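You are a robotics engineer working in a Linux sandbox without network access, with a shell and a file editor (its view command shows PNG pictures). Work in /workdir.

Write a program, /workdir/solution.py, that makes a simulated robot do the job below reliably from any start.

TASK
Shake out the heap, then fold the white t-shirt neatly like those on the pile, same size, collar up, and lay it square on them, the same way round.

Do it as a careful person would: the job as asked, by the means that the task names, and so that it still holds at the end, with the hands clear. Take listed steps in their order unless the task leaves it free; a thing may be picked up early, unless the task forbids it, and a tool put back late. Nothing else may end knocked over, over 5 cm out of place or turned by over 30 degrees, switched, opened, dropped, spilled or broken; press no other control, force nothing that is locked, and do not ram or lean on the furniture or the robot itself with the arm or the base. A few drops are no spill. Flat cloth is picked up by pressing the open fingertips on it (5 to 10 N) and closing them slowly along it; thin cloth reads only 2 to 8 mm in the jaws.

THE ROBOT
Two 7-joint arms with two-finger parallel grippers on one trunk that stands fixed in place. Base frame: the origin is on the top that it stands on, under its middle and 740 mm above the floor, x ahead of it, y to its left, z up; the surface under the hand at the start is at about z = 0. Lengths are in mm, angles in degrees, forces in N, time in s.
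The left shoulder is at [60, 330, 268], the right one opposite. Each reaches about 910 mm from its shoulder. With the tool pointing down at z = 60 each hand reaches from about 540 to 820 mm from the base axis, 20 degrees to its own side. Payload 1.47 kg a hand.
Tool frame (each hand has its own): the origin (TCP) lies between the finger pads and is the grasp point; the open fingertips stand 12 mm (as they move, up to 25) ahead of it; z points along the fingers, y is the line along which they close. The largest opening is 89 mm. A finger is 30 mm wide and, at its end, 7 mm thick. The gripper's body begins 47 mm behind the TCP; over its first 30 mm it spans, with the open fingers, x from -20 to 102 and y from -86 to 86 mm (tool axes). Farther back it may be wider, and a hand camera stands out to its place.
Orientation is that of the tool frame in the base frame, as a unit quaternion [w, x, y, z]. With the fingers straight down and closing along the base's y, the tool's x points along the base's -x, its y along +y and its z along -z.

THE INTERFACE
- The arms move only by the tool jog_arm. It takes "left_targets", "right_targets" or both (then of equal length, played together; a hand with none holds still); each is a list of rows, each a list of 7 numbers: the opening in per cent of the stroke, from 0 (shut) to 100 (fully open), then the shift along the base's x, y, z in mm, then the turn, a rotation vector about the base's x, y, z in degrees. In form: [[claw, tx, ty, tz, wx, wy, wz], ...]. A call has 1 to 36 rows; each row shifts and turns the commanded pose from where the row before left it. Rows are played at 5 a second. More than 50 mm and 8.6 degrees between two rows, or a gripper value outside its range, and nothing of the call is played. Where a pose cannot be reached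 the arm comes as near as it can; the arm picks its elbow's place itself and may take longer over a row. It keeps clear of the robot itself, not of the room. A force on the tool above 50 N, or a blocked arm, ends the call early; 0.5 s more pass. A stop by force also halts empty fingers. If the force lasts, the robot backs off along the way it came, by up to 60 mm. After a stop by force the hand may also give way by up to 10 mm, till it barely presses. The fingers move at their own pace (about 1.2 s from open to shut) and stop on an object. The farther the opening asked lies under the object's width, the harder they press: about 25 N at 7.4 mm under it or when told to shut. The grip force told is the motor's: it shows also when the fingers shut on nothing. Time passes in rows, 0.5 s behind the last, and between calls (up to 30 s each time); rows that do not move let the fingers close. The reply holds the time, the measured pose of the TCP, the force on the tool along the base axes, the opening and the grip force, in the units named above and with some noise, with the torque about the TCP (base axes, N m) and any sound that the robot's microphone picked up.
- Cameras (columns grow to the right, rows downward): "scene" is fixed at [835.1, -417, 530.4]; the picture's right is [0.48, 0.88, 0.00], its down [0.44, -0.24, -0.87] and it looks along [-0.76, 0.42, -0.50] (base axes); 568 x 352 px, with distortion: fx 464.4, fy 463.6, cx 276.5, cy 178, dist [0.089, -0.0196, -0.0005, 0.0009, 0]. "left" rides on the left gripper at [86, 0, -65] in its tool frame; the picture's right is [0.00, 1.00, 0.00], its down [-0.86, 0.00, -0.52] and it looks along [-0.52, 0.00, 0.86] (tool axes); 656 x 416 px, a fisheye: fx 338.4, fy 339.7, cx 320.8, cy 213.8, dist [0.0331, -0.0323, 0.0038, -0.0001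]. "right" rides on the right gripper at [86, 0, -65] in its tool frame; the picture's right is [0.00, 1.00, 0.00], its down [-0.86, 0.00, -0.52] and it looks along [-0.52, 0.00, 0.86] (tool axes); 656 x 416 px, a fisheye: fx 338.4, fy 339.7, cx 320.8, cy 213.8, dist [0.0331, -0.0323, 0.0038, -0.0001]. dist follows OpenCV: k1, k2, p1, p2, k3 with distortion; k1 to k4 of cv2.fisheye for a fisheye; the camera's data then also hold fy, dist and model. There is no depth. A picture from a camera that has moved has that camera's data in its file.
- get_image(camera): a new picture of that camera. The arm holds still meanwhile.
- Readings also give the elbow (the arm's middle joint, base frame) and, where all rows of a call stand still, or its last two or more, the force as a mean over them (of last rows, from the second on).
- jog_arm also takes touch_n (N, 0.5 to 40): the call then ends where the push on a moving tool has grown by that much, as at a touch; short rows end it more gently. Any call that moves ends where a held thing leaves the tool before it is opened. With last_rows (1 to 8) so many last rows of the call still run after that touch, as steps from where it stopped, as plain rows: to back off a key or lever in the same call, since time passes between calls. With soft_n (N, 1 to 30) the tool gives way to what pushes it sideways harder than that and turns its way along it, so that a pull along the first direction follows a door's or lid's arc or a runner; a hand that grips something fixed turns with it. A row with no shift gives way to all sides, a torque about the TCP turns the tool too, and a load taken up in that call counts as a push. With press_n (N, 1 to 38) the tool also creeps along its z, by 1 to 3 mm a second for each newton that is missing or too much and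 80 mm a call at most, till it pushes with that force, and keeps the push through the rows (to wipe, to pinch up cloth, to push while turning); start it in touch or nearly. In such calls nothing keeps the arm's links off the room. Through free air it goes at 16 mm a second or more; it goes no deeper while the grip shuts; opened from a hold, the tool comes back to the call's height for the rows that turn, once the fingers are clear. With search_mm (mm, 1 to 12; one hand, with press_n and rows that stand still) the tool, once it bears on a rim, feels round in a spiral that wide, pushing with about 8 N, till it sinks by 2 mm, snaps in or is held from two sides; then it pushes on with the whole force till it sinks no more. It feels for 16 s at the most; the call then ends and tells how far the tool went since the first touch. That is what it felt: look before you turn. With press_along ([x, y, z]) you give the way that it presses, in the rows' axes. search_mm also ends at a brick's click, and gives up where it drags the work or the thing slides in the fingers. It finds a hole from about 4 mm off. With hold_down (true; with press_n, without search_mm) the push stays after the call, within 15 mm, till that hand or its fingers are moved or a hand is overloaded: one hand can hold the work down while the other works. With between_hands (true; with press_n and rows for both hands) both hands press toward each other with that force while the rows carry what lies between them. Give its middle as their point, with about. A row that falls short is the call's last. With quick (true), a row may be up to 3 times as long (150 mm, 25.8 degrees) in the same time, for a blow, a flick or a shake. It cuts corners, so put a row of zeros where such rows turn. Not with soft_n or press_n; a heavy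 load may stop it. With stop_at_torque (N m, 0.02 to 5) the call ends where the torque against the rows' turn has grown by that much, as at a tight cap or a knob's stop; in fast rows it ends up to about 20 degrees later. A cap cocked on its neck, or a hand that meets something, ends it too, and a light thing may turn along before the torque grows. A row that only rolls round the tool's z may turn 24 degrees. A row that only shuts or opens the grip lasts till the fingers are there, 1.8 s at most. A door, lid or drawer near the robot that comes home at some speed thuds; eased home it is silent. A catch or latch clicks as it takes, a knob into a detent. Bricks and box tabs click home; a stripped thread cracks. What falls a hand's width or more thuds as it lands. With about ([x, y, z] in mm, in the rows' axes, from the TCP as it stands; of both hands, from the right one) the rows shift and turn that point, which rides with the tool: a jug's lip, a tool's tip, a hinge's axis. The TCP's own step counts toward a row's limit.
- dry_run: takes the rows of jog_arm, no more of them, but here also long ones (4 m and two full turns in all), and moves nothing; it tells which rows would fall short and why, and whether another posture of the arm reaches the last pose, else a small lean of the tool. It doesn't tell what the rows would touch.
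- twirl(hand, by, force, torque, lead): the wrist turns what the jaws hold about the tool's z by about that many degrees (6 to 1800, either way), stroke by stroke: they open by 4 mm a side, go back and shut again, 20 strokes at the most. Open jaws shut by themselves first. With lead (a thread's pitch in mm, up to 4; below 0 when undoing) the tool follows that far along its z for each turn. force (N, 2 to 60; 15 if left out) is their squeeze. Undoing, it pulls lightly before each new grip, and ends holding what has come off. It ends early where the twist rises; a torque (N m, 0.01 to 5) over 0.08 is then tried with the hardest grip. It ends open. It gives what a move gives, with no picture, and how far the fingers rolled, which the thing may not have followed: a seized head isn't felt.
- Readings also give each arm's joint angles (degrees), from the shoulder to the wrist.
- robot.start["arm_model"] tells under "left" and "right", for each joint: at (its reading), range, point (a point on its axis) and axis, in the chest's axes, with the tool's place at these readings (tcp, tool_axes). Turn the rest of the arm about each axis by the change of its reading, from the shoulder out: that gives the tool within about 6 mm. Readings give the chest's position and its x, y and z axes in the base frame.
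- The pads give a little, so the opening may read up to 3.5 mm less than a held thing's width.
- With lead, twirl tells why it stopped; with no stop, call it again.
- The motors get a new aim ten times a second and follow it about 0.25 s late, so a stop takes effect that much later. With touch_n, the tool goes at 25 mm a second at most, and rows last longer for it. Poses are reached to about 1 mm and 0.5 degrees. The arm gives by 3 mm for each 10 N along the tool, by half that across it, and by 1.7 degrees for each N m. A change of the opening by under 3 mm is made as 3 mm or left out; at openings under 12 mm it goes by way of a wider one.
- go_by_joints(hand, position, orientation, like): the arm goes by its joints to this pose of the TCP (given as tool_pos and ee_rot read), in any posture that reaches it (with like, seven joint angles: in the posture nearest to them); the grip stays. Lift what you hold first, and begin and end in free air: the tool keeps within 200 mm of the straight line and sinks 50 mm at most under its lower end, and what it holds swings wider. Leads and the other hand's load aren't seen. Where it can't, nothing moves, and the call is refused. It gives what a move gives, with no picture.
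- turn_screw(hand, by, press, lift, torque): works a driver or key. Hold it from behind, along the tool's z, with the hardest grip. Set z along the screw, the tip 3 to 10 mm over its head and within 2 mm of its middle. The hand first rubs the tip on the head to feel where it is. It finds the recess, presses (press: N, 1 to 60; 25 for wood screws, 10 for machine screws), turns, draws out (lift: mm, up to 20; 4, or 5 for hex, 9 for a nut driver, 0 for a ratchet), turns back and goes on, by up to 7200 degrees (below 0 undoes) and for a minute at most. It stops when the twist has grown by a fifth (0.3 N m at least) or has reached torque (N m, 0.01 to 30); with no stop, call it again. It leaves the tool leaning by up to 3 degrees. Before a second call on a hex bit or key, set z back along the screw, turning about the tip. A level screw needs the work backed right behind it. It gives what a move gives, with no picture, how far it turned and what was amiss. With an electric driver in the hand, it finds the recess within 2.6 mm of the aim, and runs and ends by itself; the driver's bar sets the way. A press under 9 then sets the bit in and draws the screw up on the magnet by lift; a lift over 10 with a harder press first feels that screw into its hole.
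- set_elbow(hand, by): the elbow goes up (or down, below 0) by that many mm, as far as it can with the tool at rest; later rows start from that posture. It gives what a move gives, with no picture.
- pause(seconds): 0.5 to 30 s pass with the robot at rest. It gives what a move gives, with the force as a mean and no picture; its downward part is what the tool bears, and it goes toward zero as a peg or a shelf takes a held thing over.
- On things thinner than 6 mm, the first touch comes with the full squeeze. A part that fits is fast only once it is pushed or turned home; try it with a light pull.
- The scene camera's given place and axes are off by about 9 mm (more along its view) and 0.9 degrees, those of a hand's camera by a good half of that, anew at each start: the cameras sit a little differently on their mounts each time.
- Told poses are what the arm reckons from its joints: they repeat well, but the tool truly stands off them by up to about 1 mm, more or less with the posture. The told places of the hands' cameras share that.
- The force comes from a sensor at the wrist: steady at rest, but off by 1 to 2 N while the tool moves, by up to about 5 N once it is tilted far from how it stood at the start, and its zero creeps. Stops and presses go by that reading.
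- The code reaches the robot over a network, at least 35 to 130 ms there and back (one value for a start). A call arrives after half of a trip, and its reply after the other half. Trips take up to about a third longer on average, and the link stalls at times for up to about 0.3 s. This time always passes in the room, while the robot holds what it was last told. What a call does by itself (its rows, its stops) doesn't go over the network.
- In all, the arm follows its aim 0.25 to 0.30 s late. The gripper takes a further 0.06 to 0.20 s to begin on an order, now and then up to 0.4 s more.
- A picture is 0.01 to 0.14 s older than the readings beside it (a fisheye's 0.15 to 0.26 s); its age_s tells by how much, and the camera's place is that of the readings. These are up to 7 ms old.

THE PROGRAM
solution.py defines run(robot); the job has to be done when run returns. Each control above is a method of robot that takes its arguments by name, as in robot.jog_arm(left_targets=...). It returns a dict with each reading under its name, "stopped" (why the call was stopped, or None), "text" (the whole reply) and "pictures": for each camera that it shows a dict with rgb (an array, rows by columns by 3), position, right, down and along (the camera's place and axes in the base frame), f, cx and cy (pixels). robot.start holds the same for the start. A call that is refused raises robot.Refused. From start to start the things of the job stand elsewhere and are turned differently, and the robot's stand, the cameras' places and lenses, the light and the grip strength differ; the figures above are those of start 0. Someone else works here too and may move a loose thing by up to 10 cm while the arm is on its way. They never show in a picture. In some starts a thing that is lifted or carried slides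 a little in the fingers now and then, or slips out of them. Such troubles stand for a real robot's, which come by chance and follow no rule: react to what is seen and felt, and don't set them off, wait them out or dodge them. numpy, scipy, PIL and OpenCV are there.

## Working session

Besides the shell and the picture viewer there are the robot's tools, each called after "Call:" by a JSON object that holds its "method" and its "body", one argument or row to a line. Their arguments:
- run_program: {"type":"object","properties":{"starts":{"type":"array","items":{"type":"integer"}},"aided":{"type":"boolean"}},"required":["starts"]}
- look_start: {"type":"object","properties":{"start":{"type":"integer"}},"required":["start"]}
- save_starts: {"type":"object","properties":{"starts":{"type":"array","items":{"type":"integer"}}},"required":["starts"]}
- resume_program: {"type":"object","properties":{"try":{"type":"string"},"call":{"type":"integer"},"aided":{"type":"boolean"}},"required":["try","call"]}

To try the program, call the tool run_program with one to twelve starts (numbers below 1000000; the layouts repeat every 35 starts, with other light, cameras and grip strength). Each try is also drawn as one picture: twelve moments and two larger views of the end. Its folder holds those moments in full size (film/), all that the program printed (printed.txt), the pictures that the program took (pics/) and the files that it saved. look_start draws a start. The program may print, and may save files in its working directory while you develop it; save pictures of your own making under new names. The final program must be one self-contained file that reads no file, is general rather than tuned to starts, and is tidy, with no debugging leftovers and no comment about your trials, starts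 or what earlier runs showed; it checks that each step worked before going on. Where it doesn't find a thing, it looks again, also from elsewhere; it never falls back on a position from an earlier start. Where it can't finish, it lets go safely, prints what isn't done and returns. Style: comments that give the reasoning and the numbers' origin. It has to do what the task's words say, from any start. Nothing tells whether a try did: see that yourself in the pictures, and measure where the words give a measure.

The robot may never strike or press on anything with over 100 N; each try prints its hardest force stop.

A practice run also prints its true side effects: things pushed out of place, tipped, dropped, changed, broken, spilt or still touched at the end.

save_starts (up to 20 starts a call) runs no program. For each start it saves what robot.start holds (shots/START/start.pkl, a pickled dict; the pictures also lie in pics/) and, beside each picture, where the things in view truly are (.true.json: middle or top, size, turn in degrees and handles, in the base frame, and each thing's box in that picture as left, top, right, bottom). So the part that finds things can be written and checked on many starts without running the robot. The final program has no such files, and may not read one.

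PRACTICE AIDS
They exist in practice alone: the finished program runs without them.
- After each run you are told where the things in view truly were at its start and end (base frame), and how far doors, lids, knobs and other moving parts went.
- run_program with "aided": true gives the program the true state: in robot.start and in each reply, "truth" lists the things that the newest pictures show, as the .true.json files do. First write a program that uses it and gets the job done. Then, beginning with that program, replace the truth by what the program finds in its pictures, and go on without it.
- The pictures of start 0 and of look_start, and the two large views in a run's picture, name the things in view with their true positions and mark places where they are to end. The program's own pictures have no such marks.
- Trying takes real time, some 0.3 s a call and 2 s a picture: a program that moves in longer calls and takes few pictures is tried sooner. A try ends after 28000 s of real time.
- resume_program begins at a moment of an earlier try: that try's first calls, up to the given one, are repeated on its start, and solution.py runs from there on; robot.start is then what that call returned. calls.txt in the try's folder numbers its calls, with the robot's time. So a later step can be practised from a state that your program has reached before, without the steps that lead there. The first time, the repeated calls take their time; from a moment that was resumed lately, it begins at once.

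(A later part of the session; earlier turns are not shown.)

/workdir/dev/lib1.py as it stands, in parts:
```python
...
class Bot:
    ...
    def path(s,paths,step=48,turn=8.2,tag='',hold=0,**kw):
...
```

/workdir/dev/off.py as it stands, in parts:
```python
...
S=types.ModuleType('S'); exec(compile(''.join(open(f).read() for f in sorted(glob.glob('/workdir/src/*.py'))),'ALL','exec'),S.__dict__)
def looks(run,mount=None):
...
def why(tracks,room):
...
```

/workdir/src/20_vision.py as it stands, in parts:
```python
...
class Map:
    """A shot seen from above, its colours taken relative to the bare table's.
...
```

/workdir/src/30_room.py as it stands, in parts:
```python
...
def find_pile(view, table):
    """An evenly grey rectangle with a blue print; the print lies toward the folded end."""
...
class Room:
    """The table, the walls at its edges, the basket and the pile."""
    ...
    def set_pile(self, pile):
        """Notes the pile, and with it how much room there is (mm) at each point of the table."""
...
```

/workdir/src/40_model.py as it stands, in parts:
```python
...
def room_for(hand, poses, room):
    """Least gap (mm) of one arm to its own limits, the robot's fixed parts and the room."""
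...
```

```bash
cd /workdir && cat src/40_model.py src/45_plans.py
```

```text
# ---------------------------------------------------------------- the arms, as a model
# A pose is [x, y, z, yaw, lean_x, lean_y]. At yaw 0 the jaws close along y and the camera
# sits on the -x side; the lean tips the fingers toward +x and +y by so many degrees.

SHOULDER = {"left": np.array([60.0, 330.0, 268.0]), "right": np.array([60.0, -330.0, 268.0])}
# Link lengths from robot.start["arm_model"]: shoulder to elbow, elbow to wrist, and from
# the wrist along and across the tool to the TCP. The wrist's roll axis stands 12.7 degrees
# off the line from the elbow.
UPPER_ARM, FOREARM, TOOL_ALONG, TOOL_ACROSS, FOREARM_KINK = 297.7, 351.2, 247.0, 76.0, 12.7
WRIST_RANGE = (150.0, 635.0)    # from the shoulder; the joints end at about 130 and 649
ROLL_RANGE = 150.0              # the last joint ends at 175; near that the elbow swings wide
MAST_RADIUS = 40.0              # the post between the arms
BEHIND = -115.0                 # nothing is known of the room behind the robot's own feet
# Balls that cover an arm: upper arm (3), forearm (4), wrist (3), gripper (3), camera, fingers.
BALL_RADII = np.array([65, 65, 62, 60, 55, 52, 52, 50, 46, 44, 42, 38, 38, 24, 22], float)


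def rotation(pose):
    pose = np.asarray(pose, float)
    zero = np.zeros_like(pose[..., 0])
    lean = Rotation.from_rotvec(np.stack([pose[..., 5], -pose[..., 4], zero], -1), degrees=True)
    yaw = Rotation.from_rotvec(np.stack([zero, zero, pose[..., 3]], -1), degrees=True)
    return lean * yaw * Rotation.from_quat([0, 1, 0, 0])


def heading(hand, point):
    return angle_of(np.asarray(point)[..., :2] - SHOULDER[hand][:2])


def arm_shape(hand, poses):
    """The covering balls for each pose (elbow up, as the arm prefers) and the reach to spare."""
    axes = rotation(poses).as_matrix()
    tcp, tool = poses[:, :3], axes[:, :, 2]
    shoulder, up = SHOULDER[hand], np.array([0.0, 0.0, 1.0])
    out = unit((tcp - TOOL_ALONG * tool - shoulder) * [1, 1, 0])
    across = unit(np.cross(np.cross(out, up), tool))
    for _ in range(2):          # the wrist's offset turns with the forearm, so go round twice
        wrist = tcp - TOOL_ALONG * tool - TOOL_ACROSS * across
        to_wrist = wrist - shoulder
        span = norm(to_wrist)
        along = to_wrist / span[:, None]
        side = unit(np.cross(out, up))
        foot = np.clip((span ** 2 + UPPER_ARM ** 2 - FOREARM ** 2) / (2 * span), -UPPER_ARM, UPPER_ARM)
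        rise = np.sqrt(UPPER_ARM ** 2 - foot ** 2)
        elbow = shoulder + foot[:, None] * along + rise[:, None] * unit(np.cross(side, along))
        forearm = unit(wrist - elbow)
        roll_axis = forearm - np.tan(np.radians(FOREARM_KINK)) * np.cross(side, forearm)
        across = unit(unit(roll_axis - np.sum(roll_axis * tool, 1)[:, None] * tool) + 0.5 * across)
    flange, body = tcp - TOOL_ALONG * tool, tcp - 88 * tool
    balls = np.stack(
        [shoulder + (elbow - shoulder) * k for k in (0.3, 0.65, 1)]
        + [elbow + (wrist - elbow) * k for k in (0.25, 0.5, 0.75, 1)]
        + [flange, tcp - 190 * tool, tcp - 140 * tool]
        + [body, body + 42 * axes[:, :, 1], body - 42 * axes[:, :, 1]]
        + [tcp + 82 * axes[:, :, 0] - 70 * tool, tcp - 20 * tool], 1)
    roll = np.abs(poses[:, 3] - 180 - angle_of(out))
    spare = np.minimum.reduce([span - WRIST_RANGE[0], WRIST_RANGE[1] - span,
                               np.sum(to_wrist * out, 1) - 60, 3 * (ROLL_RANGE - roll)])
    return balls, spare


def room_for(hand, poses, room):
    """Least gap (mm) of one arm to its own limits, the robot's fixed parts and the room."""
    balls, spare = arm_shape(hand, poses)
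    flat, height = balls[..., :2], balls[..., 2]
    gaps = [norm(flat) - MAST_RADIUS, balls[..., 0] - BEHIND, room.gap(flat, height)]
    for side in HANDS:
        over = np.maximum(height - SHOULDER[side][2], 0)
        column = np.hypot(norm(flat - SHOULDER[side][:2]), over) - 60
        if side == hand:
            column[:, :7] = np.inf          # the arm itself grows out of this one
        gaps.append(column)
    gap = (np.minimum.reduce(gaps) - BALL_RADII).min(1)
    over_table = (height - BALL_RADII)[:, :-1].min(1)
    return np.minimum.reduce([gap, spare + 10, over_table]), balls


def clearance(tracks, room):
    """Least gap along the tracks of the two hands; a track of one pose is a hand at rest."""
    gaps, balls = zip(*(room_for(hand, tracks[hand], room) for hand in HANDS))
    between = norm(balls[0][:, :, None] - balls[1][:, None]) - BALL_RADII[:, None] - BALL_RADII
    moving = [gap.min() for gap in gaps if len(gap) > 1]
    return min(moving + [between.min()])


def eased(hand, pose, room):
    """The pose, leaning toward or away from the shoulder as little as gives the arm room."""
    pose = np.array(pose, float)
    extra = np.arange(-50, 75, 5.0)
    poses = np.repeat(pose[None], len(extra), 0)
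    poses[:, 4:] += extra[:, None] * way(heading(hand, pose))
    gap = room_for(hand, poses, room)[0]
    return poses[np.argmax(np.minimum(gap, 20) - 0.3 * np.abs(extra))]


def yaws_for(hand, point, closing):
    """The hand's yaws that close the jaws along this direction, the easiest first."""
    middle = heading(hand, point) + 180
    off = wrap(closing - 90 - middle, 180)
    return [middle + k for k in (off, off - 180 * np.sign(off)) if abs(k) < ROLL_RANGE]


def tracks_through(start, stops, step=48.0):
    """Rows for both hands from their start poses through the stops ({hand: pose} each)."""
    now = {hand: np.array(start[hand], float) for hand in HANDS}
    tracks = {hand: [now[hand]] for hand in HANDS}
    moved = {hand for stop in stops for hand in stop}
    for stop in stops:
        change = {hand: np.asarray(stop.get(hand, now[hand]), float) - now[hand] for hand in moved}
        # a row may shift by 50 mm and turn by 8.6 degrees
        count = max(max(norm(d[:3]) / step, norm(d[3:]) / 7.5) for d in change.values())
        count = max(1, int(np.ceil(count)))
        for hand, d in change.items():
            tracks[hand] += [now[hand] + d * k / count for k in range(1, count + 1)]
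            now[hand] = now[hand] + d
    return {hand: np.array(track) for hand, track in tracks.items()}


# ---------------------------------------------------------------- planning
FINGER = 25.0       # the shut fingertips stand this far under the TCP
PINCH_HEIGHT = 42.0  # of the TCP before it feels down to flat cloth
HOVER = 130.0       # of the TCP while an empty hand passes over cloth
SAFE_GAP = 5.0      # the balls are fuller than the links, so a small gap between them will do


def rests(hand, room):
    """High poses out of the other arm's way, on several headings from the shoulder."""
    side = np.sign(SHOULDER[hand][1])
    poses = np.array([[*(SHOULDER[hand][:2] + 300 * way(side * a)), 520, 180 + side * a, *(5 * way(side * a))]
                      for a in (0, -15, 20, 45, -35, 70)])
    return poses[room_for(hand, poses, room)[0] > SAFE_GAP]


def raised(hand, pose, room):
    return eased(hand, [*pose[:2], HOVER, *pose[3:]], room) if pose[2] < HOVER else pose


def route(start, goal, room):
    """Stops that take the empty hands to their goals, together if they can, else in turn."""
    def leg(begin, end, order):
        steps = {}
        for hand in HANDS:
            up, over = raised(hand, begin[hand], room), raised(hand, end[hand], room)
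            far = np.abs(end[hand] - begin[hand]).max() > 3
            steps[hand] = [up, eased(hand, (up + over) / 2, room), over, end[hand]] if far else []
        if order:
            return [{hand: pose} for hand in order for pose in steps[hand]]
        return [{hand: steps[hand][k] for hand in HANDS if steps[hand]} for k in range(4)]

    orders = (None, HANDS, HANDS[::-1])
    ways = [[(start, goal, order)] for order in orders]
    for via in product(*(rests(hand, room) for hand in HANDS)):
        via = dict(zip(HANDS, via))
        ways += [[(start, via, None), (via, goal, order)] for order in orders]
    best, best_gap = None, -np.inf
    for legs in ways:
        stops = [stop for part in legs for stop in leg(*part) if stop]
        gap = clearance(tracks_through(start, stops), room) if stops else np.inf
        if gap > best_gap:
            best, best_gap = stops, gap
        if gap > 0:
            break
    return best, best_gap


def with_idle_hand(start, stops, room):
    """The gap along the stops, and the start with a resting place for a hand that has none."""
    best = (-np.inf, start)
    idle = [hand for hand in HANDS if hand not in start]
    for rest in product(*(rests(hand, room) for hand in idle)):
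        both = {**start, **dict(zip(idle, rest))}
        gap = clearance(tracks_through(both, stops), room)
        if gap > best[0]:
            best = (gap, both)
        if gap > 25:
            break
    return best


def grasps(spots, room, hands=HANDS, tilts=(0,)):
    """All ways to set hands on the spots, [(point, direction of closing)], the easiest first.

    A hand may tilt about its line of closing, since both fingertips then still touch."""
    found = []
    for chosen in permutations(hands, len(spots)):
        choices = []
        for hand, (point, closing) in zip(chosen, spots):
            poses = np.reshape([[*point, PINCH_HEIGHT, yaw, *(tilt * way(closing + 90))]
                                for yaw in yaws_for(hand, point, closing) for tilt in tilts], (-1, 6))
            choices.append(poses[room_for(hand, poses, room)[0] > SAFE_GAP])
        for poses in product(*choices):
            grasp = dict(zip(chosen, poses))
            hover = {hand: raised(hand, pose, room) for hand, pose in grasp.items()}
            gap = with_idle_hand(hover, [grasp], room)[0]
            if gap > SAFE_GAP:
                found.append((min(gap, 25) - awkwardness(grasp), grasp))
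    return [grasp for _, grasp in sorted(found, key=lambda item: -item[0])]


def awkwardness(grasp):
    return sum(norm(pose[4:]) + 0.05 * abs(pose[3] - 180 - heading(hand, pose)) for hand, pose in grasp.items())


def stops_for(grasp, paths, room):
    """Stops from one path per grasping hand; a path's yaws and leans add to those of its grasp."""
    return [{hand: eased(hand, np.add(pose, [0, 0, 0, *grasp[hand][3:]]), room)
             for hand, pose in zip(grasp, poses)} for poses in zip(*paths)]


def best_plan(spots, paths, room, hands=HANDS):
    """The easiest grasp of the spots from which the paths run clear: (start poses, stops) or None."""
    for tilts in ((0,), (0, -18, 18)):
        for grasp in grasps(spots, room, hands, tilts)[:12]:
            stops = stops_for(grasp, paths, room)
            gap, start = with_idle_hand(grasp, stops, room)
            if gap > SAFE_GAP:
                return start, stops
    return None


def layings(pinched, lying, hanging, room):
    """Where cloth may be laid, the roomiest first: [(room in mm, frame)].

    A frame's origin is where the hands end and its v the way they drag. In it are given the
    points to be pinched next, the cloth's outline, and where it hangs before it touches."""
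    origins = GRID[::8, ::8][room.workable[::8, ::8] > -10]
    found = []
    for angle in range(0, 360, 10):
        turned = Frame([0, 0], angle)
        spare = np.min([weight * sample(layer, origins[:, None] + turned.at(*np.transpose(points))).min(1)
                        for layer, points, weight in ((room.workable, pinched, 1), (room.free, lying, 1),
                                                      (room.off_tall, hanging, 2))], 0)
        chosen = []
        for k in np.argsort(-spare)[:150]:
            if spare[k] > -25 and len(chosen) < 8 and all(norm(origins[k] - origins[j]) > 30 for j in chosen):
                chosen.append(k)
        found += [(spare[k], Frame(origins[k], angle)) for k in chosen]
    return sorted(found, key=lambda item: -item[0])


def descent(hang):
    """(v, height) of the hands that lay hanging cloth down, ending at v = 0.

    Going forward as far as down lays the cloth without slack. The start is flatter, so that
    the lower end is already dragged as it touches and cannot tuck under."""
    top = hang + FINGER
    return [(-hang - 50, top + 35), (-hang + 60, top - 45), (-0.45 * hang, 0.47 * hang + FINGER),
            (-45, 65), (0, FINGER + 6)]


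def arc(start, end, lean):
    """The path that turns a pinched edge over from start to end, about the line midway."""
    radius, forward = norm(end - start) / 2, unit(end - start)
    return [[*(start + share * (end - start)), FINGER + 8 + rise * radius, 0, *(-tilt * lean * forward)]
            for share, rise, tilt in ((0.03, 0.2, 0), (0.2, 0.6, 0), (0.5, 0.8, 0.3), (0.8, 0.5, 0.7), (1, 0.06, 1))]


def flap_plan(shirt, side, edges, half_width, room, lean=20):
    """Folds one side in. `edges` are the (|u|, v) of the points to pinch, cuff and hem corner."""
    spots = [(shirt.at(side * u, v), shirt.angle + 90) for u, v in edges]
    paths = [arc(spot[0], shirt.at(side * (2 * half_width - u), v), lean) for spot, (u, v) in zip(spots, edges)]
    return best_plan(spots, paths, room)


def halving_plan(shirt, edges, room, reach, lean=20):
    """Brings the hem up to the collar. `edges` are the (u, v) of the points to pinch."""
    spots = [(shirt.at(u, v), shirt.angle) for u, v in edges]
    paths = [arc(spot[0], shirt.at(u, reach - v), lean) for spot, (u, v) in zip(spots, edges)]
    return best_plan(spots, paths, room)


def can_be_folded(shirt, room):
    edges = [(229, 372), (HALF_BODY - 10, 22)]
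    return (all(flap_plan(shirt, side, edges, 104, room) for side in (1, -1))
            and halving_plan(shirt, [(-86, 10), (86, 10)], room, 455))


def laying_plan(grasp, span, hang, frame, order, room):
    """Stops that lift the cloth between two hands, bring it to the frame's run-up and lay it.

    The hands turn with the line between them, so the cloth is not twisted in the jaws."""
    first, second = (pose[:2] for pose in grasp.values())
    begin, held = Frame((first + second) / 2, angle_of(first - second) - 90), norm(first - second)
    # The arms cannot cross, so the line from the right hand to the left one never turns past -y.
    to_left = 90 if next(iter(grasp)) == "left" else -90
    before, after = (wrap(angle + to_left - 90) for angle in (begin.angle, frame.angle + 90 * (1 - order)))
    down = descent(hang)
    ready = frame.at(0, down[0][0])
    stages = [(begin.origin, 0, min(held, span), 130),
              ((begin.origin + ready) / 2, 0.5, min(held, span), 0.75 * down[0][1]),
              (ready, 1, min(held, span), down[0][1])] + [(frame.at(0, v), 1, span, z) for v, z in down]
    paths = [[[*(middle + side * apart / 2 * way(begin.angle + 90 + share * (after - before))), z,
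               share * (after - before), 0, 0] for middle, share, apart, z in stages] for side in (1, -1)]
    stops = stops_for(grasp, paths, room)
    return clearance(tracks_through(grasp, stops), room), stops


def dragging_plan(grasp, tip_direction, hang, frame, room):
    """Start poses and stops that lift the cloth with one hand and draw it out along the frame."""
    (hand, pose), = grasp.items()
    down = descent(hang)
    ready = frame.at(0, down[0][0])
    # The pinched tip should point the way it is drawn; the wrist's range decides which way round.
    yaw = pose[3] + frame.angle - tip_direction
    middle = heading(hand, (ready + frame.origin) / 2) + 180
    turn = middle + np.clip(wrap(yaw - middle), -100, 100) - pose[3]
    stages = [(pose[:2], 0, 200), ((pose[:2] + ready) / 2, 0.5, 0.8 * down[0][1]), (ready, 1, down[0][1])]
    stages += [(frame.at(0, v), 1, z) for v, z in down]
    stops = stops_for(grasp, [[[*point, z, share * turn, 0, 0] for point, share, z in stages]], room)
    gap, start = with_idle_hand(grasp, stops, room)
    return (start, stops) if gap > SAFE_GAP else None
```

```bash
cd /workdir && cat src/50_arms.py src/70_job.py
```

```text
# ---------------------------------------------------------------- moving
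VIEW = {"left": np.array([340.0, 190, 630, 180, 28, 0]), "right": np.array([340.0, -190, 630, 180, 28, 0])}
STILL = [0.0] * 6


class Arms:
    """Plays planned poses as rows and keeps the newest readings."""

    def __init__(self, robot):
        self.robot = robot
        self.reading = dict(robot.start)
        self.claw = {hand: 100.0 for hand in HANDS}

    def call(self, control, **arguments):
        reply = getattr(self.robot, control)(**arguments)
        self.reading.update(reply)
        return reply

    def pose(self, hand):
        place = np.array(self.reading[hand + "_tool_pos"], float)
        turned = Rotation.from_quat(np.roll(self.reading[hand + "_ee_rot"], -1))
        tool = turned.apply([0, 0, 1])
        lean = unit(tool[:2]) * np.degrees(np.arccos(np.clip(-tool[2], -1, 1)))
        upright = rotation([0, 0, 0, 0, *lean]).inv() * turned
        middle = heading(hand, place) + 180
        yaw = -angle_of(upright.apply([1, 0, 0]))
        return np.array([*place, middle + wrap(yaw - middle), *lean])

    def poses(self):
        return {hand: self.pose(hand) for hand in HANDS}

    def force(self, hand):
        return np.array(self.reading[hand + "_contact_force"], float)

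    def width(self, hand):
        return self.reading[hand + "_width"]

    def jog(self, steps, **options):
        """Plays {hand: rows without the claw}; tells whether all of them ran."""
        for first in range(0, len(next(iter(steps.values()))), 36):
            targets = {hand + "_targets": [[float(k) for k in (self.claw[hand], *row)]
                                           for row in rows[first:first + 36]]
                       for hand, rows in steps.items()}
            reply = self.call("jog_arm", **targets, **options)
            if reply["stopped"] or "out of reach" in reply["text"]:
                return False
        return True

    def move(self, stops, step=48.0, **options):
        tracks = tracks_through(self.poses(), stops, step)
        steps = {}
        for hand, track in tracks.items():
            if len(track) > 1:
                turns = rotation(track[1:]) * rotation(track[:-1]).inv()
                steps[hand] = np.hstack([np.diff(track[:, :3], axis=0), turns.as_rotvec(degrees=True)])
        return self.jog(steps, **options)

    def set_claws(self, hands, claw, **options):
        for hand in hands:
            self.claw[hand] = claw
        return self.jog({hand: [STILL] for hand in hands}, **options)

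    def picture(self, hand):
        return self.call("get_image", camera=hand)["pictures"][hand]

    def take_view_posture(self):
        """The arms start with the last joint at its end; this puts it in mid range."""
        for order in (HANDS, HANDS[::-1]):
            try:
                for hand in order:
                    orientation = np.roll(rotation(VIEW[hand]).as_quat(), 1)
                    self.call("go_by_joints", hand=hand, position=VIEW[hand][:3].tolist(),
                              orientation=orientation.tolist(), like=[0, 0, 0, 90, 0, 60, 0])
                return
            except self.robot.Refused:
                continue
        raise GiveUp("the arms cannot be raised for a look at the table")


# ---------------------------------------------------------------- the job
class Job:
    def __init__(self, robot):
        self.arms = Arms(robot)
        self.room = self.eye = self.view_poses = None
        self.mount = {hand: np.zeros(6) for hand in HANDS}

    def shot(self, hand):
        return Shot(self.arms.picture(hand), self.arms.poses(), hand, self.mount[hand])

    def travel(self, goal, claw=None):
        """Takes the empty hands to the goal; a hand without one stays."""
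        start = self.arms.poses()
        stops, gap = route(start, {**start, **goal}, self.room)
        if gap < -15:
            raise Trouble("no clear way for the arms")
        self.arms.claw.update(claw or {})
        if stops and not self.arms.move(stops):
            raise Trouble("an arm was stopped on its way")

    def survey(self):
        self.arms.take_view_posture()
        shots = [self.shot(hand) for hand in HANDS]
        self.room = Room(shots)
        piles = [find_pile(Map(shot, PILE_TOP, self.room.table), self.room.table) for shot in shots]
        found = [pile for pile in piles if pile]
        if not found:
            raise Trouble("the pile is not to be seen")
        self.room.set_pile(found[0])
        # The hand nearer to the pile will carry the shirt there, and its camera does the looking.
        self.eye = min(HANDS, key=lambda hand: norm(found[0].frame.origin - SHOULDER[hand][:2]))
        first = shots[HANDS.index(self.eye)]
        self.calibrate(first, (piles[HANDS.index(self.eye)] or found[0]).ink)
        self.view_poses = self.view_from([300, 0])
        self.travel(self.view_poses)
        shot = self.shot(self.eye)
        self.room = Room([shot, first.remounted(self.mount[self.eye])])
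        self.room.set_pile(find_pile(Map(shot, PILE_TOP, self.room.table), self.room.table) or found[0])

    def view_from(self, point):
        """Poses that hold the eye's camera high over a point and the other arm out of its view."""
        pose = eased(self.eye, [*point, 630, 180, 25, 0], self.room)
        return with_idle_hand({self.eye: pose}, [{self.eye: pose}], self.room)[1]

    def calibrate(self, first, ink):
        hand, side = self.eye, -np.sign(SHOULDER[self.eye][1])
        out = heading(hand, ink)
        sightings = [(first, print_dots(first, ink))]
        # Views near and far, with the hand turned both ways and the print in different parts
        # of the picture: (turn, height, shift toward the middle, shift outward, lean).
        for turn, height, inward, outward, lean in ((90, 400, 240, 0, 25), (90, 150, 120, 0, 0),
                                                    (-45, 150, 0, 0, 0), (-90, 380, 0, 80, 0)):
            point = ink + inward * way(out + 90 * side) + outward * way(out)
            yaw = heading(hand, point) + 180 + side * turn
            pose = eased(hand, [*point, height, yaw, *(lean * way(out))], self.room)
            gap, poses = with_idle_hand({hand: pose}, [{hand: pose}], self.room)
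            if gap > SAFE_GAP:
                self.travel(poses)
                shot = self.shot(hand)
                sightings.append((shot, print_dots(shot, ink)))
        count = max(len(dots) for _, dots in sightings)
        sightings = [(shot, dots) for shot, dots in sightings if len(dots) == count]
        mount = camera_mount(sightings)
        say('calib', len(sightings), count, np.round(FITS[-1].x[:7], 1).tolist(), float(np.abs(FITS[-1].fun).max()))
        if mount is not None:
            self.mount[hand] = mount

    def look(self):
        """Where the shirt and the pile are now."""
        self.travel(self.view_poses, {hand: 100 for hand in HANDS})
        shot = self.shot(self.eye)
        pile = find_pile(Map(shot, PILE_TOP, self.room.table), self.room.table)
        if pile:
            self.room.set_pile(pile)
        return Cloth(Map(shot, 6, self.room.table), self.room)

    def pinch(self, start, opening=50):
        """Sets the hands that start low on the cloth and gathers it between their fingers."""
        hands = [hand for hand in HANDS if start[hand][2] < HOVER]
        self.travel(start, {hand: opening for hand in hands})
        self.arms.jog({hand: [STILL] * 7 for hand in hands}, press_n=7)
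        self.arms.set_claws(hands, 0, press_n=7)
        self.check_hold(hands)
        return hands

    def check_hold(self, hands):
        if min(self.arms.width(hand) for hand in hands) < 1.0:      # cloth reads 2 mm or more
            raise Trouble("a hand holds nothing")

    def carry(self, stops, **options):
        if not self.arms.move(stops, **options):
            raise Trouble("an arm was stopped while it held the shirt")
        self.check_hold(list(stops[-1]))

    def let_go(self, hands, away):
        """Opens a little and leaves upward and in the direction `away`, off the cloth's edge."""
        self.arms.set_claws(hands, 35)
        poses = self.arms.poses()
        stops = [{hand: eased(hand, poses[hand] + [*(k * way(away)), rise, 0, 0, 0], self.room) for hand in hands}
                 for k, rise in ((12, 10), (20, 60))]
        self.arms.move(stops)

    def shake(self, hands, direction):
        """Quick strokes to and fro, which make folds and sleeves fall out."""
        stroke = np.array([*(70 * way(direction)), 0, 0, 0, 0])
        rows = [stroke, STILL, -stroke, STILL] * 2
        if not self.arms.jog({hand: rows for hand in hands}, quick=True):
            raise Trouble("the shirt slipped while it was shaken")

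    def draw_out(self, cloth, tips, hang):
        """Lifts the shirt by one tip, shakes it and draws it out; what hung lowest then trails."""
        lying = [(u, v) for u in (-90, 90) for v in (-120, -250, -400)]
        frames = layings([(0, 0), (0, -hang + 60), (0, -hang + 10)], lying, [(-60, -hang - 50), (60, -hang - 50)], self.room)
        for tip in tips:
            point, direction = cloth.spot(tip)
            options = grasps([(point, direction)], self.room) or grasps([(point, direction + 90)], self.room)
            for (_, frame), grasp in product(frames[:80], options):
                plan = dragging_plan(grasp, direction, hang, frame, self.room)
                if plan:
                    say('draw', tip, 'to', frame.origin, frame.angle)
                    hands = self.pinch(plan[0])
                    self.carry(plan[1][:3])
                    self.shake(hands, frame.angle)
                    self.carry(plan[1][3:])
                    self.let_go(hands, frame.angle)
                    return frame
        raise GiveUp("no part of the shirt can be reached")

    def stretch(self, hands, longest):
        """Parts the hands until the cloth between them is taut (it gives about 0.1 N a mm)."""
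        line = self.arms.pose(hands[0])[:2] - self.arms.pose(hands[1])[:2]
        span, line = norm(line), unit(line)
        while span < longest:
            pull = (self.arms.force(hands[1]) - self.arms.force(hands[0]))[:2] @ line / 2
            say('   span', span, 'pull', float(pull))
            if pull > 1.8:
                break
            step = 16 if pull < 0.8 else 8
            poses = self.arms.poses()
            self.carry([{hand: eased(hand, poses[hand] + [*(side * step * line), 0, 0, 0, 0], self.room)
                         for hand, side in zip(hands, (1, -1))}])
            span += 2 * step
        return span

    def spread(self, spots, span, hang, frames, orders=(1, -1), accept=lambda frame: True):
        """Lifts the shirt by two spots, stretches and shakes it, and lays it in the first frame
        that the arms can serve. Gives that frame, the order of the spots in it and their span."""
        options = grasps(spots, self.room) or grasps(spots, self.room, tilts=(0, -18, 18))
        for _, frame in frames:
            for grasp, order in product(options[:6], orders):
                gap, stops = laying_plan(grasp, span, hang, frame, order, self.room)
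                if gap > SAFE_GAP:
                    break
            else:
                continue
            if accept(frame):
                break
        else:
            return None
        say('spread', spots[0][0], spots[1][0], 'to', frame.origin, frame.angle, order, 'room', float(_), 'gap', float(gap))
        self.pinch(grasp)
        hands = list(grasp)
        self.carry(stops[:3])
        span = self.stretch(hands, span)
        self.shake(hands, frame.angle)
        self.carry(laying_plan(grasp, span - 6, hang, frame, order, self.room)[1][3:])
        self.let_go(hands, frame.angle)
        return frame, order, span
```

```bash
cd /workdir && cat dev/e12.py dev/e13.py dev/res.py dev/logp.py dev/mk.sh dev/off.py
```

```text
def hem_spots(cloth,F,half,mode):
    out=[]
    for side in (1,-1):
        tip=cloth.edge[np.argmax(np.where(norm(cloth.edge-F.at(side*half,0))<70,cloth.edge@(side*F.side-F.along),-1e9))]
        u,v=F.of(tip)
        ue=extent(cloth.mask,F,[v+25])[(side+1)//2][0]; ve=extent(cloth.mask,F,[u-side*25],across=False)[0][0]
        if mode=='ridge': out.append((F.at(ue-side*14,ve+16),F.angle+90))
        elif mode=='cross8': out.append((F.at(ue-side*17,ve+8),F.angle))
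        elif mode=='cross2': out.append((F.at(ue-side*17,ve+2),F.angle))
    return out
def turn_over(j,plan,opening=50):
    start,stops=plan
    hands=j.pinch(start,opening); j.carry(stops,step=35)
    j.let_go(hands,angle_of(stops[-1][hands[0]][:2]-start[hands[0]][:2]))
def unfold(j,V):
    cloth=j.look(); F=j.draw_out(cloth,cloth.tips(),540); cloth=j.look()
    for k in range(2):
        a,b=cloth.farthest(F.angle),cloth.farthest(F.angle+180); say('strip',float(norm(a-b)))
        if norm(a-b)>V.get('long',480): break
        F=j.draw_out(cloth,[b,a],560); cloth=j.look()
    a,b=cloth.farthest(F.angle),cloth.farthest(F.angle+180); spots=[cloth.spot(a),cloth.spot(b)]
    for k in range(3):
        span=float(np.clip(norm(spots[0][0]-spots[1][0])+50,380,560)) if k else 550
        fr=layings([(span/2-15,0),(-span/2+15,0),(150,-350),(-150,-350)],[(u,v) for u in (-160,0,160) for v in (-100,-250,-370)],[(u,-420) for u in (-160,-80,0,80,160)],j.room)
        res=j.spread(spots,span,370,fr)
        if res is None: say('no spread'); return None
        F,order,span=res; cloth=j.look(); hems=find_hem(cloth); say('span',span,'area',cloth.area,[(round(h[0].angle),round(h[1]),round(h[2],2)) for h in hems])
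        if hems[0][2]>0.68 and span<500: break
        deep=cloth.farthest(F.angle+180); ends=[cloth.farthest(F.angle+a) for a in (70,-70)]
        spots=[cloth.spot(deep),cloth.spot(max(ends,key=lambda e:norm(e-deep)))]
    return cloth
def final_lay(j,cloth,V):
    H,half,sc=find_hem(cloth)[0]; spots=hem_spots(cloth,H,half,V['hem'])
    pin=np.array([[155,20],[-155,20],[229,372],[-229,372]])*[1,-1]
    fr=layings(pin,np.vstack([SHIRT,[[0,460]]])*[1,-1],[(u,-510) for u in (-170,-85,0,85,170)],j.room)
    if j.spread(spots,320,460,fr,accept=lambda F:can_be_folded(Frame(F.origin,F.angle+180),j.room)) is None: say('no final'); return None
    return j.look()
def folds(j,cloth,V):
    H,half,sc=find_hem(cloth)[0]; say('hem',H.origin,H.angle,half,sc)
    for side in (1,-1):
        u,v=H.of(cloth.edge); tip=cloth.edge[np.argmax(np.where(v>260,side*u+0.1*v,-1e9))]; tu,tv=H.of(tip)
        vs=np.clip(tv-12,320,400); ue=abs(extent(cloth.mask,H,[vs])[(side+1)//2][0]); uh=abs(extent(cloth.mask,H,[28])[(side+1)//2][0])
        vh=extent(cloth.mask,H,[side*(uh-25)],across=False)[0][0]+20
        e=[(ue-V['inset']-4,vs),(uh-V['inset'],vh)]; say('flap',side,np.array(e))
        plan=flap_plan(H,side,e,V.get('hw',104),j.room,V['lean'])
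        if not plan: say('no flap plan'); return None
        turn_over(j,plan); cloth=j.look()
    F,w,l=squared(cloth.mask,Frame(H.at(0,230),H.angle),150); say('strip',F.origin,F.angle,w,l)
    if V['flip']: B=Frame(F.at(0,-l/2),F.angle); reach=l-8
    else: B=Frame(F.at(0,l/2),F.angle+180); reach=l+8
    e=[(u,extent(cloth.mask,B,[u],across=False)[0][0]+V['inset']) for u in (-w/2+20,w/2-20)]
    plan=halving_plan(B,e,j.room,reach,V['lean'])
    if not plan: say('no half plan'); return None
    turn_over(j,plan); cloth=j.look()
    F,w,l=squared(cloth.mask,Frame(B.at(0,0.75*l),B.angle)); say('packet',F.origin,F.angle,w,l)
    return cloth,Frame(F.at(0,-l/2),F.angle),w,l
def transfer(j,cloth,K,w,l,V):
    P=j.room.pile; ins=V['tin']; L=Frame(P.frame.at(0,-l/2+ins),P.frame.angle+180); hand=j.eye
    closing=K.angle+(90 if V['tmode']=='ridge' else 0)
    for grasp in grasps([(K.at(0,ins),closing)],j.room,[hand],(0,-18,18)):
        pose=grasp[hand]; pose[2]+=12; mid=heading(hand,L.origin)+180
        turn=mid+wrap(pose[3]+L.angle-K.angle-(0 if V['flip'] else 180)-mid)-pose[3]
        down=[(v,z+PILE_TOP+5) for v,z in descent(l-10)]
        st=[(K.at(0,0.25*l),0,150),(K.at(0,0.7*l),0,l+60),(K.at(0,0.7*l),0,down[0][1]),(L.at(0,down[0][0]),1,down[0][1])]+[(L.at(0,v),1,z) for v,z in down[1:]]
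        stops=stops_for(grasp,[[[*p,z,s*turn,0,0] for p,s,z in st]],j.room); gap,start=with_idle_hand(grasp,stops,j.room)
        if gap>0: break
    else: say('no transfer'); return
    j.pinch(start,V['topen']); j.carry(stops[:4],step=35); j.arms.call('get_image',camera='scene'); j.carry(stops[4:],step=30); j.let_go([hand],L.angle)
    j.travel(j.view_poses,{h:100 for h in HANDS}); j.shot(hand)
VARS=[dict(hem='ridge',inset=10,lean=20,flip=1,tmode='cross',tin=15,topen=70),
      dict(hem='cross8',inset=4,lean=20,flip=0,tmode='cross',tin=15,topen=70),
      dict(hem='cross2',inset=10,lean=0,flip=1,tmode='ridge',tin=18,topen=60),
      dict(hem='ridge',inset=4,lean=35,flip=0,tmode='cross',tin=25,topen=90)]
def run(robot):
    sid=start_id(robot); V=VARS[{0:0,11:1,33:2,35:3,10:0,19:1,1:2,2:3,4:0,22:1,7:2,6:3}.get(sid,0)]; say('start',sid,V)
    j=Job(robot)
    try:
        j.survey()
        g=TRUTH['grey']; F=Frame(g['centre'][:2],g['yaw']+90); P=j.room.pile
        say('pile',np.array(F.of(P.frame.origin)),wrap(P.frame.angle-F.angle),P.width,P.length,'ink',np.array(F.of(P.ink)),'walls',[(round(float(angle_of(o))),round(float(d))) for o,d in j.room.walls])
        cloth=unfold(j,V)
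        cloth=cloth and final_lay(j,cloth,V)
        res=cloth and folds(j,cloth,V)
        if res: transfer(j,*res,V)
    except (Trouble,GiveUp) as e:
        say('STOP',repr(e)); print('STOP',repr(e))
    except Exception:
        import traceback; say(traceback.format_exc()); print('CRASH')
@guarded
def run(robot):
    j,cloth=resumed(robot,'right',[2.2,-4.9,-2.5,0.1,-0.3,0.0]); hand='right'
    F,w,l=squared(cloth.mask,Frame(cloth.middle,351)); K=Frame(F.at(0,-l/2),F.angle)
    P=j.room.pile; ins=14; L=Frame(P.frame.at(0,-l/2+ins),P.frame.angle+180)
    grasp=[g for g in grasps([(K.at(0,ins),K.angle)],j.room,[hand])][0]
    pose=grasp[hand]; pose[2]+=4; mid=heading(hand,L.origin)+180
    turn=mid+wrap(pose[3]+L.angle-K.angle-mid)-pose[3]
    down=[(v,z+PILE_TOP+5) for v,z in descent(l-10)]
    st=[(K.at(0,0.25*l),0,130),(K.at(0,0.6*l),0,l+60),(K.at(0,0.6*l),0,down[0][1]),(L.at(0,down[0][0]),1,down[0][1])]+[(L.at(0,v),1,z) for v,z in down[1:]]
    stops=stops_for(grasp,[[[*p,z,s*turn,0,0] for p,s,z in st]],j.room)
    j.pinch({**grasp,'left':np.array([330,260,260,250,10,-35.])},70); j.shot('left')
    j.carry(stops[:1],step=30); j.shot('left'); j.carry(stops[1:3],step=30); j.shot('left'); j.arms.picture('scene')
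    j.carry(stops[3:4],step=35); j.travel({'left':np.array([450,-100,300,225,10,-35.])}); j.shot('left')
    j.carry(stops[4:6],step=30); j.shot('left'); j.carry(stops[6:],step=30); j.shot('left'); j.let_go([hand],L.angle)
    over_pile(j)
def resumed(robot,eye,mount):
    j=Job(robot); j.eye=eye; j.mount[eye]=np.array(mount,float); shot=j.shot(eye); j.room=Room([shot])
    j.room.set_pile(find_pile(Map(shot,PILE_TOP,j.room.table),j.room.table)); j.view_poses=j.view_from([300,0])
    return j,Cloth(Map(shot,6,j.room.table),j.room)
def guarded(f):
    def run(robot):
        try: f(robot)
        except (Trouble,GiveUp) as e: say('STOP',repr(e)); print('STOP',repr(e))
        except Exception:
            import traceback; say(traceback.format_exc()); print('CRASH')
    return run
def over_pile(j):
    P=j.room.pile; p=eased(j.eye,[*(P.frame.origin-[40,0]),380,180,20,0],j.room); j.travel({j.eye:p},{j.eye:100}); return j.shot(j.eye)


# ---- development only: log of calls with truth
import time as _time, pickle as _pickle
_T0 = _time.time(); _LOG = open('log.txt', 'w'); TRUTH = {}; _N = [0]; _SAVED = []
def _i(v): return str([round(float(x)) for x in np.ravel(v)]).replace(' ', '')
def say(*a): print(*[_i(x) if isinstance(x, np.ndarray) else (round(x, 2) if isinstance(x, float) else x) for x in a], file=_LOG, flush=True)
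def _truth(r):
    for t in r.get('truth', []): TRUTH[t['name'].split()[-2] if 'shirt' in t['name'] else t['name']] = t
_call = Arms.call
def _logged(self, control, **k):
    import inspect
    if not _N[0]: _truth(self.robot.start)
    who = [f.function for f in inspect.stack()[1:7] if f.function not in ('jog', 'move', 'call', 'set_claws', 'picture', 'run', '<module>')][:2]
    try: r = _call(self, control, **k)
    except Exception as e:
        say('REFUSED', control, who, str(e)[:300]); raise
    _N[0] += 1; _truth(r); R = self.reading
    if control == 'get_image':
        W = TRUTH.get('white')
        say(f"{_N[0]} t={R['time']:.0f} pic {k['camera']}", *(['own', _i(W['own_corners'][0]), _i(W['own_corners'][1]), _i(W['own_corners'][2]), _i(W['own_corners'][3]), 'neck', _i(W['neck']), 'top', W['top_z']] if W and 'own_corners' in W else []))
        _SAVED.append(dict(n=_N[0], cam=k['camera'], truth=dict(TRUTH), poses=self.poses()))
        _pickle.dump(_SAVED, open('looks.pkl', 'wb'))
    else:
        say(f"{_N[0]} [{_time.time()-_T0:.0f}] t={R['time']:.0f} {'<'.join(who)}", *[f"{h[0].upper()}{_i(self.pose(h))} w{R[h+'_width']} F{_i(R[h+'_contact_force'])} e{norm(arm_shape(h,self.pose(h)[None])[0][0,2]-R[h+'_elbow']):.0f}" for h in HANDS], r['stopped'] or '', *[l[:80] for l in r['text'].split('\n') if 'out of reach' in l])
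    return r
Arms.call = _logged

_shot = Job.shot
def _shot2(self, hand):
    s = _shot(self, hand); _SAVED[-1]['mount'] = self.mount[hand].copy(); _pickle.dump(_SAVED, open('looks.pkl', 'wb')); return s
Job.shot = _shot2
#!/bin/sh
cd /workdir; cat src/*.py dev/logp.py "$@" > solution.py; python3 -m py_compile solution.py
import sys,glob,pickle,json,numpy as np,cv2,types,os
sys.path.insert(0,'/workdir/dev')
from cam import load; from sheet import sheet
S=types.ModuleType('S'); exec(compile(''.join(open(f).read() for f in sorted(glob.glob('/workdir/src/*.py'))),'ALL','exec'),S.__dict__)
def looks(run,mount=None):
    L=pickle.load(open(run+'/looks.pkl','rb'))
    fs=[f for f in sorted(glob.glob(run+'/pics/*.png')) if not os.path.basename(f).startswith('000')]
    assert len(fs)>=len(L),(len(fs),len(L))
    fs=fs[-len(L):] if len(fs)>len(L) else fs
    for l,f in zip(L,fs):
        l['file']=f
        if l['cam']!='scene':
            m=l.get('mount',np.zeros(6)) if mount is None else mount[l['cam']]
            l['shot']=S.Shot(load(f),l['poses'],l['cam'],m)
    return L
def crop(im,box):
    x0,x1,y0,y1=box; g=S.GRID[0,0]
    return im[int((x0-g[0])/2):int((x1-g[0])/2),int((y0-g[1])/2):int((y1-g[1])/2)]
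def colour(shot,z=0,dim=True):
    c,seen=shot.from_above(z); im=(np.exp(c)-4).clip(0,255).astype(np.uint8)[:,:,::-1].copy()
    if dim: im[~seen]//=3
    return im
def px(p): return np.round((np.asarray(p)-S.GRID[0,0])[...,::-1]/2).astype(np.int32)
def poly(im,P,c,closed=True): cv2.polylines(im,[px(P)],closed,c,1)
def dot(im,p,c,r=3): cv2.circle(im,px(p[:2]).tolist(),r,c,-1)
def cont(im,m,c): cv2.drawContours(im,cv2.findContours(m.astype(np.uint8),cv2.RETR_LIST,cv2.CHAIN_APPROX_NONE)[0],-1,c,1)
NAMES='u1 u2 elb f1 f2 f3 wr fl g190 g140 body b+ b- cam fing'.split()
def why(tracks,room):
    out=[]; B={}
    for h in S.HANDS:
        P=tracks[h]; b,sp=S.arm_shape(h,P); B[h]=b; fl,z=b[...,:2],b[...,2]
        if len(P)<2: continue
        G={'mast':S.norm(fl)-S.MAST_RADIUS,'behind':b[...,0]-S.BEHIND,'room':room.gap(fl,z)}
        for side in S.HANDS:
            c=np.hypot(S.norm(fl-S.SHOULDER[side][:2]),np.maximum(z-268,0))-60
            if side==h: c[:,:7]=np.inf
            G['col'+side[0]]=c
        zz=z.copy(); zz[:,-1]=999; G['table']=zz
        for n,g in G.items():
            g=g-S.BALL_RADII; i,k=np.unravel_index(g.argmin(),g.shape); out.append((g.min(),f'{h[0]}:{n}:{NAMES[k]}@{i}/{len(P)}'))
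        i=sp.argmin(); out.append((sp[i]+10,f'{h[0]}:limit@{i}/{len(P)}{P[i].round().astype(int).tolist()}'))
    g=S.norm(B['left'][:,:,None]-B['right'][:,None])-S.BALL_RADII[:,None]-S.BALL_RADII; i,a,b=np.unravel_index(g.argmin(),g.shape); out.append((g.min(),f'pair:{NAMES[a]}-{NAMES[b]}@{i}/{len(g)}'))
    return [f'{g:.0f} {n}' for g,n in sorted(out) if g<=5]
```

```bash
cd /workdir && cat runs/012_start33/log.txt; cat dev/fake.py dev/kin.py; python3 - <<'E'
import sys; sys.path.insert(0,'dev')
from off import *
L=looks('runs/011_start33'); l=[l for l in L if l['n']==80][0]
shot=l['shot']; room=S.Room([shot]); room.set_pile(S.find_pile(S.Map(shot,40,room.table),room.table))
print(room.pile.frame.origin,room.pile.frame.angle,room.walls)
for p in ([330,260,260,250,10,-35.],[450,-100,300,225,10,-35.],[480,250,250,270,0,-40],[500,200,220,270,10,-50],[520,0,250,270,10,-45],[520,0,250,90,10,-45],[480,250,250,90,0,-40]):
    p=np.array(p,float); print(p,S.room_for('left',p[None],room)[0], why({'left':np.array([p,p]),'right':l['poses']['right'][None]},room))
E
```

```text
1 t=217 pic right own [620,-77,6] [619,-29,2] [497,28,14] [514,-67,14] neck [598,-45,2] top 35.0
STOP Trouble('no clear way for the arms')
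# offline stand-in for the robot: moves exactly, returns saved pictures
from off import *
class Fake:
    class Refused(Exception): pass
    def __init__(s,run):
        s.L=looks(run); s.start={}; s.t=0; s.k=0
        for h in S.HANDS: s.set(h,S.VIEW[h])
        s.start=dict(s.r)
    r={}
    def set(s,h,p): s.r[h+'_tool_pos']=list(p[:3]); s.r[h+'_ee_rot']=np.roll(S.rotation(p).as_quat(),1); s.r[h+'_contact_force']=[0,0,0]; s.r[h+'_width']=5
    def rep(s): return dict(s.r,stopped=None,text='',time=s.t)
    def go_by_joints(s,hand,**k): s.set(hand,S.VIEW[hand]); return s.rep()
    def get_image(s,camera):
        l=[l for l in s.L if l['cam']==camera][0]; return dict(s.rep(),pictures={camera:l['shot'].picture})
    def jog_arm(s,**k):
        for h in S.HANDS:
            for row in k.get(h+'_targets',[]):
                q=3 if k.get('quick') else 1
                assert np.linalg.norm(row[1:4])<=50*q and np.linalg.norm(row[4:])<=8.6*q,row
                s.r[h+'_tool_pos']=np.add(s.r[h+'_tool_pos'],row[1:4]); s.r[h+'_ee_rot']=np.roll((S.Rotation.from_rotvec(row[4:],degrees=True)*S.Rotation.from_quat(np.roll(s.r[h+'_ee_rot'],-1))).as_quat(),1)
        s.t+=0.5+0.2*max(len(v) for n,v in k.items() if n.endswith('targets'))
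        return s.rep()
S.say=lambda *a:print(*a)
import numpy as np, pickle
from scipy.spatial.transform import Rotation as Rot
class Arm:
    def __init__(s,m,chest=(0,0,268)):
        s.at=np.array(m['at']); s.rng=np.array(m['range']); s.pt=np.array(m['point'])+chest; s.ax=np.array(m['axis']); s.ax/=np.linalg.norm(s.ax,axis=1)[:,None]
        s.tcp=np.array(m['tcp'])+chest; s.R=np.array(m['tool_axes']).T
    def fk(s,q):
        R=np.eye(3); t=np.zeros(3); P=[];A=[]
        for i in range(7):
            P.append(R@s.pt[i]+t); A.append(R@s.ax[i])
            Ri=Rot.from_rotvec(s.ax[i]*np.radians(q[i]-s.at[i])).as_matrix()
            t=t+R@(s.pt[i]-Ri@s.pt[i]); R=R@Ri
        return R@s.tcp+t,R@s.R,np.array(P),np.array(A)
    def ik(s,p,Rt,q0,it=60):
        q=np.array(q0,float)
        for k in range(it):
            x,R,P,A=s.fk(q)
            e=np.r_[p-x,200*Rot.from_matrix(Rt@R.T).as_rotvec()]
            if np.linalg.norm(e)<0.5: break
            J=np.vstack([np.cross(A,x-P).T,200*A.T])
            dq=np.degrees(J.T@np.linalg.solve(J@J.T+400*np.eye(6),e))
            dq*=min(1,15/np.abs(dq).max())
            q=np.clip(q+dq,s.rng[:,0],s.rng[:,1])
        return q,np.linalg.norm(e)
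[ 477.47677766 -547.89433467] 191.78277383064307 [(array([-0.99996722, -0.0080969 ]), np.float64(121.63164026138244)), (array([-0.75290276, -0.65813178]), np.float64(324.8959669899006))]
[330. 260. 260. 250.  10. -35.] [-62.33487396] ['-62 l:behind:elb@0/2', '-53 l:room:elb@0/2']
[ 450. -100.  300.  225.   10.  -35.] [119.48400217] []
[480. 250. 250. 270.   0. -40.] [116.08907044] []
[500. 200. 220. 270.  10. -50.] [118.80117576] []
[520.   0. 250. 270.  10. -45.] [126.07932831] []
[520.   0. 250.  90.  10. -45.] [126.07932831] []
[480. 250. 250.  90.   0. -40.] [116.08907044] []
```

```bash
cd /workdir && sed -i 's/\[330,260,260,250,10,-35.\]/[500,250,170,270,0,-35.]/; s/\[450,-100,300,225,10,-35.\]/[520,-130,200,270,0,-35.]/' dev/e13.py && dev/mk.sh dev/res.py dev/e13.py
```

```text
(no output)
```

Call:
{"method": "resume_program", "body": {
  "try": "011_start33",
  "call": 80,
  "aided": true
}}

```text
start 33: the program ran to its end; ended at 253 s after 21 calls; force stops 0; side effects: none; picture: runs/013_start33/film.png
truly, at the start (base frame, mm): white t-shirt middle [418.0, -172.0, 37.0], its own corners (two of the hem, then the upper outer ends) [[498.0, -176.0, 1.0], [418.0, -195.0, 1.0], [400.0, -71.0, 1.0], [476.0, -243.0, 3.0]], the middle of its top edge [334.0, -112.0, 2.0], 16% lying open; folded grey t-shirt middle [477.0, -551.0, 31.0], turned 103.0 degrees; folded black t-shirt middle [475.0, -550.0, 10.0], turned 100.0 degrees
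truly, at the end (base frame, mm): white t-shirt middle [485.0, -550.0, 58.0], its own corners (two of the hem, then the upper outer ends) [[397.0, -638.0, 48.0], [392.0, -557.0, 49.0], [456.0, -504.0, 56.0], [453.0, -599.0, 62.0]], the middle of its top edge [370.0, -573.0, 43.0], 24% lying open; folded grey t-shirt middle [477.0, -551.0, 31.0], turned 103.0 degrees; folded black t-shirt middle [475.0, -550.0, 10.0], turned 100.0 degrees
truly, parts that move: light switch rocker turns from -7 (shut) to 7 (open) degrees: 7 at the start, 7 to 7 on the way, 7 at the end
```

```bash
cd /workdir; cat runs/013_start33/log.txt; ls runs/013_start33/pics runs/013_start33/film; cat dev/sheet.py; python3 - <<'E'
import sys,glob; sys.path.insert(0,'dev')
import cv2,numpy as np
fs=sorted(glob.glob('runs/013_start33/pics/*.png'))
print(fs)
ims=[cv2.resize(cv2.imread(f),(656,416)) for f in fs[-8:]]
rows=[np.hstack(ims[i:i+2]) for i in range(0,8,2)]
cv2.imwrite('out/a.png',np.vstack(rows))
E
```

```text
1 t=217 pic right own [620,-77,6] [619,-29,2] [497,28,14] [514,-67,14] neck [598,-45,2] top 35.0
2 [7] t=222 travel<pinch L[500,250,169,270,0,-35] w88.3 F[0,0,0] e6 R[391,-16,45,260,0,0] w61.9 F[-1,0,0] e210 
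3 [18] t=224 pinch<_run_code L[500,250,169,270,0,-35] w88.3 F[0,0,0] e6 R[392,-16,29,260,0,0] w61.9 F[-1,0,3] e212 
4 [34] t=227 pinch L[500,250,169,270,0,-35] w88.3 F[0,0,0] e6 R[392,-16,30,260,0,0] w5.2 F[0,0,7] e212 
5 t=227 pic left own [600,-82,5] [600,-31,2] [484,29,14] [496,-66,15] neck [584,-46,2] top 42.0
6 [45] t=228 carry L[500,250,169,270,0,-35] w88.3 F[0,0,0] e6 R[436,-25,127,260,0,0] w4.8 F[0,0,0] e198 
7 t=228 pic left own [601,-81,3] [600,-30,2] [487,26,26] [498,-66,18] neck [584,-47,2] top 127.0
8 [58] t=231 carry L[500,250,169,270,0,-35] w88.3 F[0,0,0] e6 R[520,-38,334,260,0,0] w4.8 F[0,0,-1] e137 
9 t=231 pic left own [526,-91,91] [552,-33,98] [525,12,211] [515,-69,179] neck [514,-30,92] top 333.0
10 t=231 pic scene own [531,-93,92] [557,-34,98] [527,12,211] [517,-70,179] neck [519,-32,92] top 333.0
11 [79] t=236 carry L[500,250,169,270,0,-35] w88.3 F[0,0,0] e6 R[299,-588,333,281,0,0] w4.3 F[0,0,-1] e402 
12 [91] t=240 travel L[520,-129,200,270,0,-35] w88.3 F[0,0,0] e38 R[299,-588,333,281,0,0] w4.3 F[0,0,-1] e402 
13 t=240 pic left own [314,-632,88] [330,-572,96] [285,-540,203] [300,-618,175] neck [297,-572,92] top 332.0
14 [108] t=243 carry L[520,-129,200,270,0,-35] w88.3 F[0,0,0] e38 R[468,-554,177,281,0,0] w4.3 F[0,0,0] e383 
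15 t=243 pic left own [371,-630,36] [385,-557,43] [437,-507,57] [415,-600,70] neck [349,-569,5] top 176.0
16 [120] t=245 carry L[520,-129,200,270,0,-35] w88.3 F[0,0,0] e38 R[570,-533,77,281,0,0] w4.8 F[-2,0,1] e338 
17 t=245 pic left own [397,-636,52] [393,-557,51] [457,-504,55] [454,-598,63] neck [372,-573,43] top 97.0
18 [134] t=246 let_go L[520,-129,200,270,0,-35] w88.3 F[0,0,0] e38 R[571,-533,76,282,0,0] w30.4 F[0,0,0] e339 
19 [140] t=248 let_go L[520,-129,200,270,0,-35] w88.3 F[0,0,0] e38 R[590,-528,136,282,0,0] w30.4 F[-1,0,0] e314 
20 [144] t=253 travel<over_pile L[520,-129,200,270,0,-35] w88.3 F[0,0,0] e38 R[429,-553,380,180,20,0] w88.8 F[0,0,0] e386 
21 t=253 pic right own [397,-638,48] [392,-557,49] [456,-504,56] [453,-599,62] neck [370,-573,43] top 83.0
runs/013_start33/film:
00_217s.png
01_217s.png
02_229s.png
03_229s.png
04_229s.png
05_231s.png
06_231s.png
07_245s.png
08_245s.png
09_245s.png
10_253s.png
11_253s.png

runs/013_start33/pics:
108_right.json
108_right.png
109_right.json
109_right.png
113_left.json
113_left.png
116_left.json
116_left.png
118_left.json
118_left.png
119_scene.json
119_scene.png
122_left.json
122_left.png
124_left.json
124_left.png
127_left.json
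127_left.png
131_right.json
131_right.png
import sys, cv2, numpy as np, json, pickle
def sheet(imgs, cols, path, labels=None, scale=1.0):
    h=max(i.shape[0] for i in imgs); w=max(i.shape[1] for i in imgs)
    rows=(len(imgs)+cols-1)//cols
    S=np.zeros((rows*h,cols*w,3),np.uint8)
    for k,i in enumerate(imgs):
        if i.ndim==2: i=np.dstack([i]*3)
        r,c=divmod(k,cols); S[r*h:r*h+i.shape[0],c*w:c*w+i.shape[1]]=i
        if labels: cv2.putText(S,str(labels[k]),(c*w+5,r*h+22),0,0.7,(0,255,255),2)
    if scale!=1: S=cv2.resize(S,None,fx=scale,fy=scale,interpolation=cv2.INTER_AREA)
    cv2.imwrite(path,S)
['runs/013_start33/pics/108_right.png', 'runs/013_start33/pics/109_right.png', 'runs/013_start33/pics/113_left.png', 'runs/013_start33/pics/116_left.png', 'runs/013_start33/pics/118_left.png', 'runs/013_start33/pics/119_scene.png', 'runs/013_start33/pics/122_left.png', 'runs/013_start33/pics/124_left.png', 'runs/013_start33/pics/127_left.png', 'runs/013_start33/pics/131_right.png']
```

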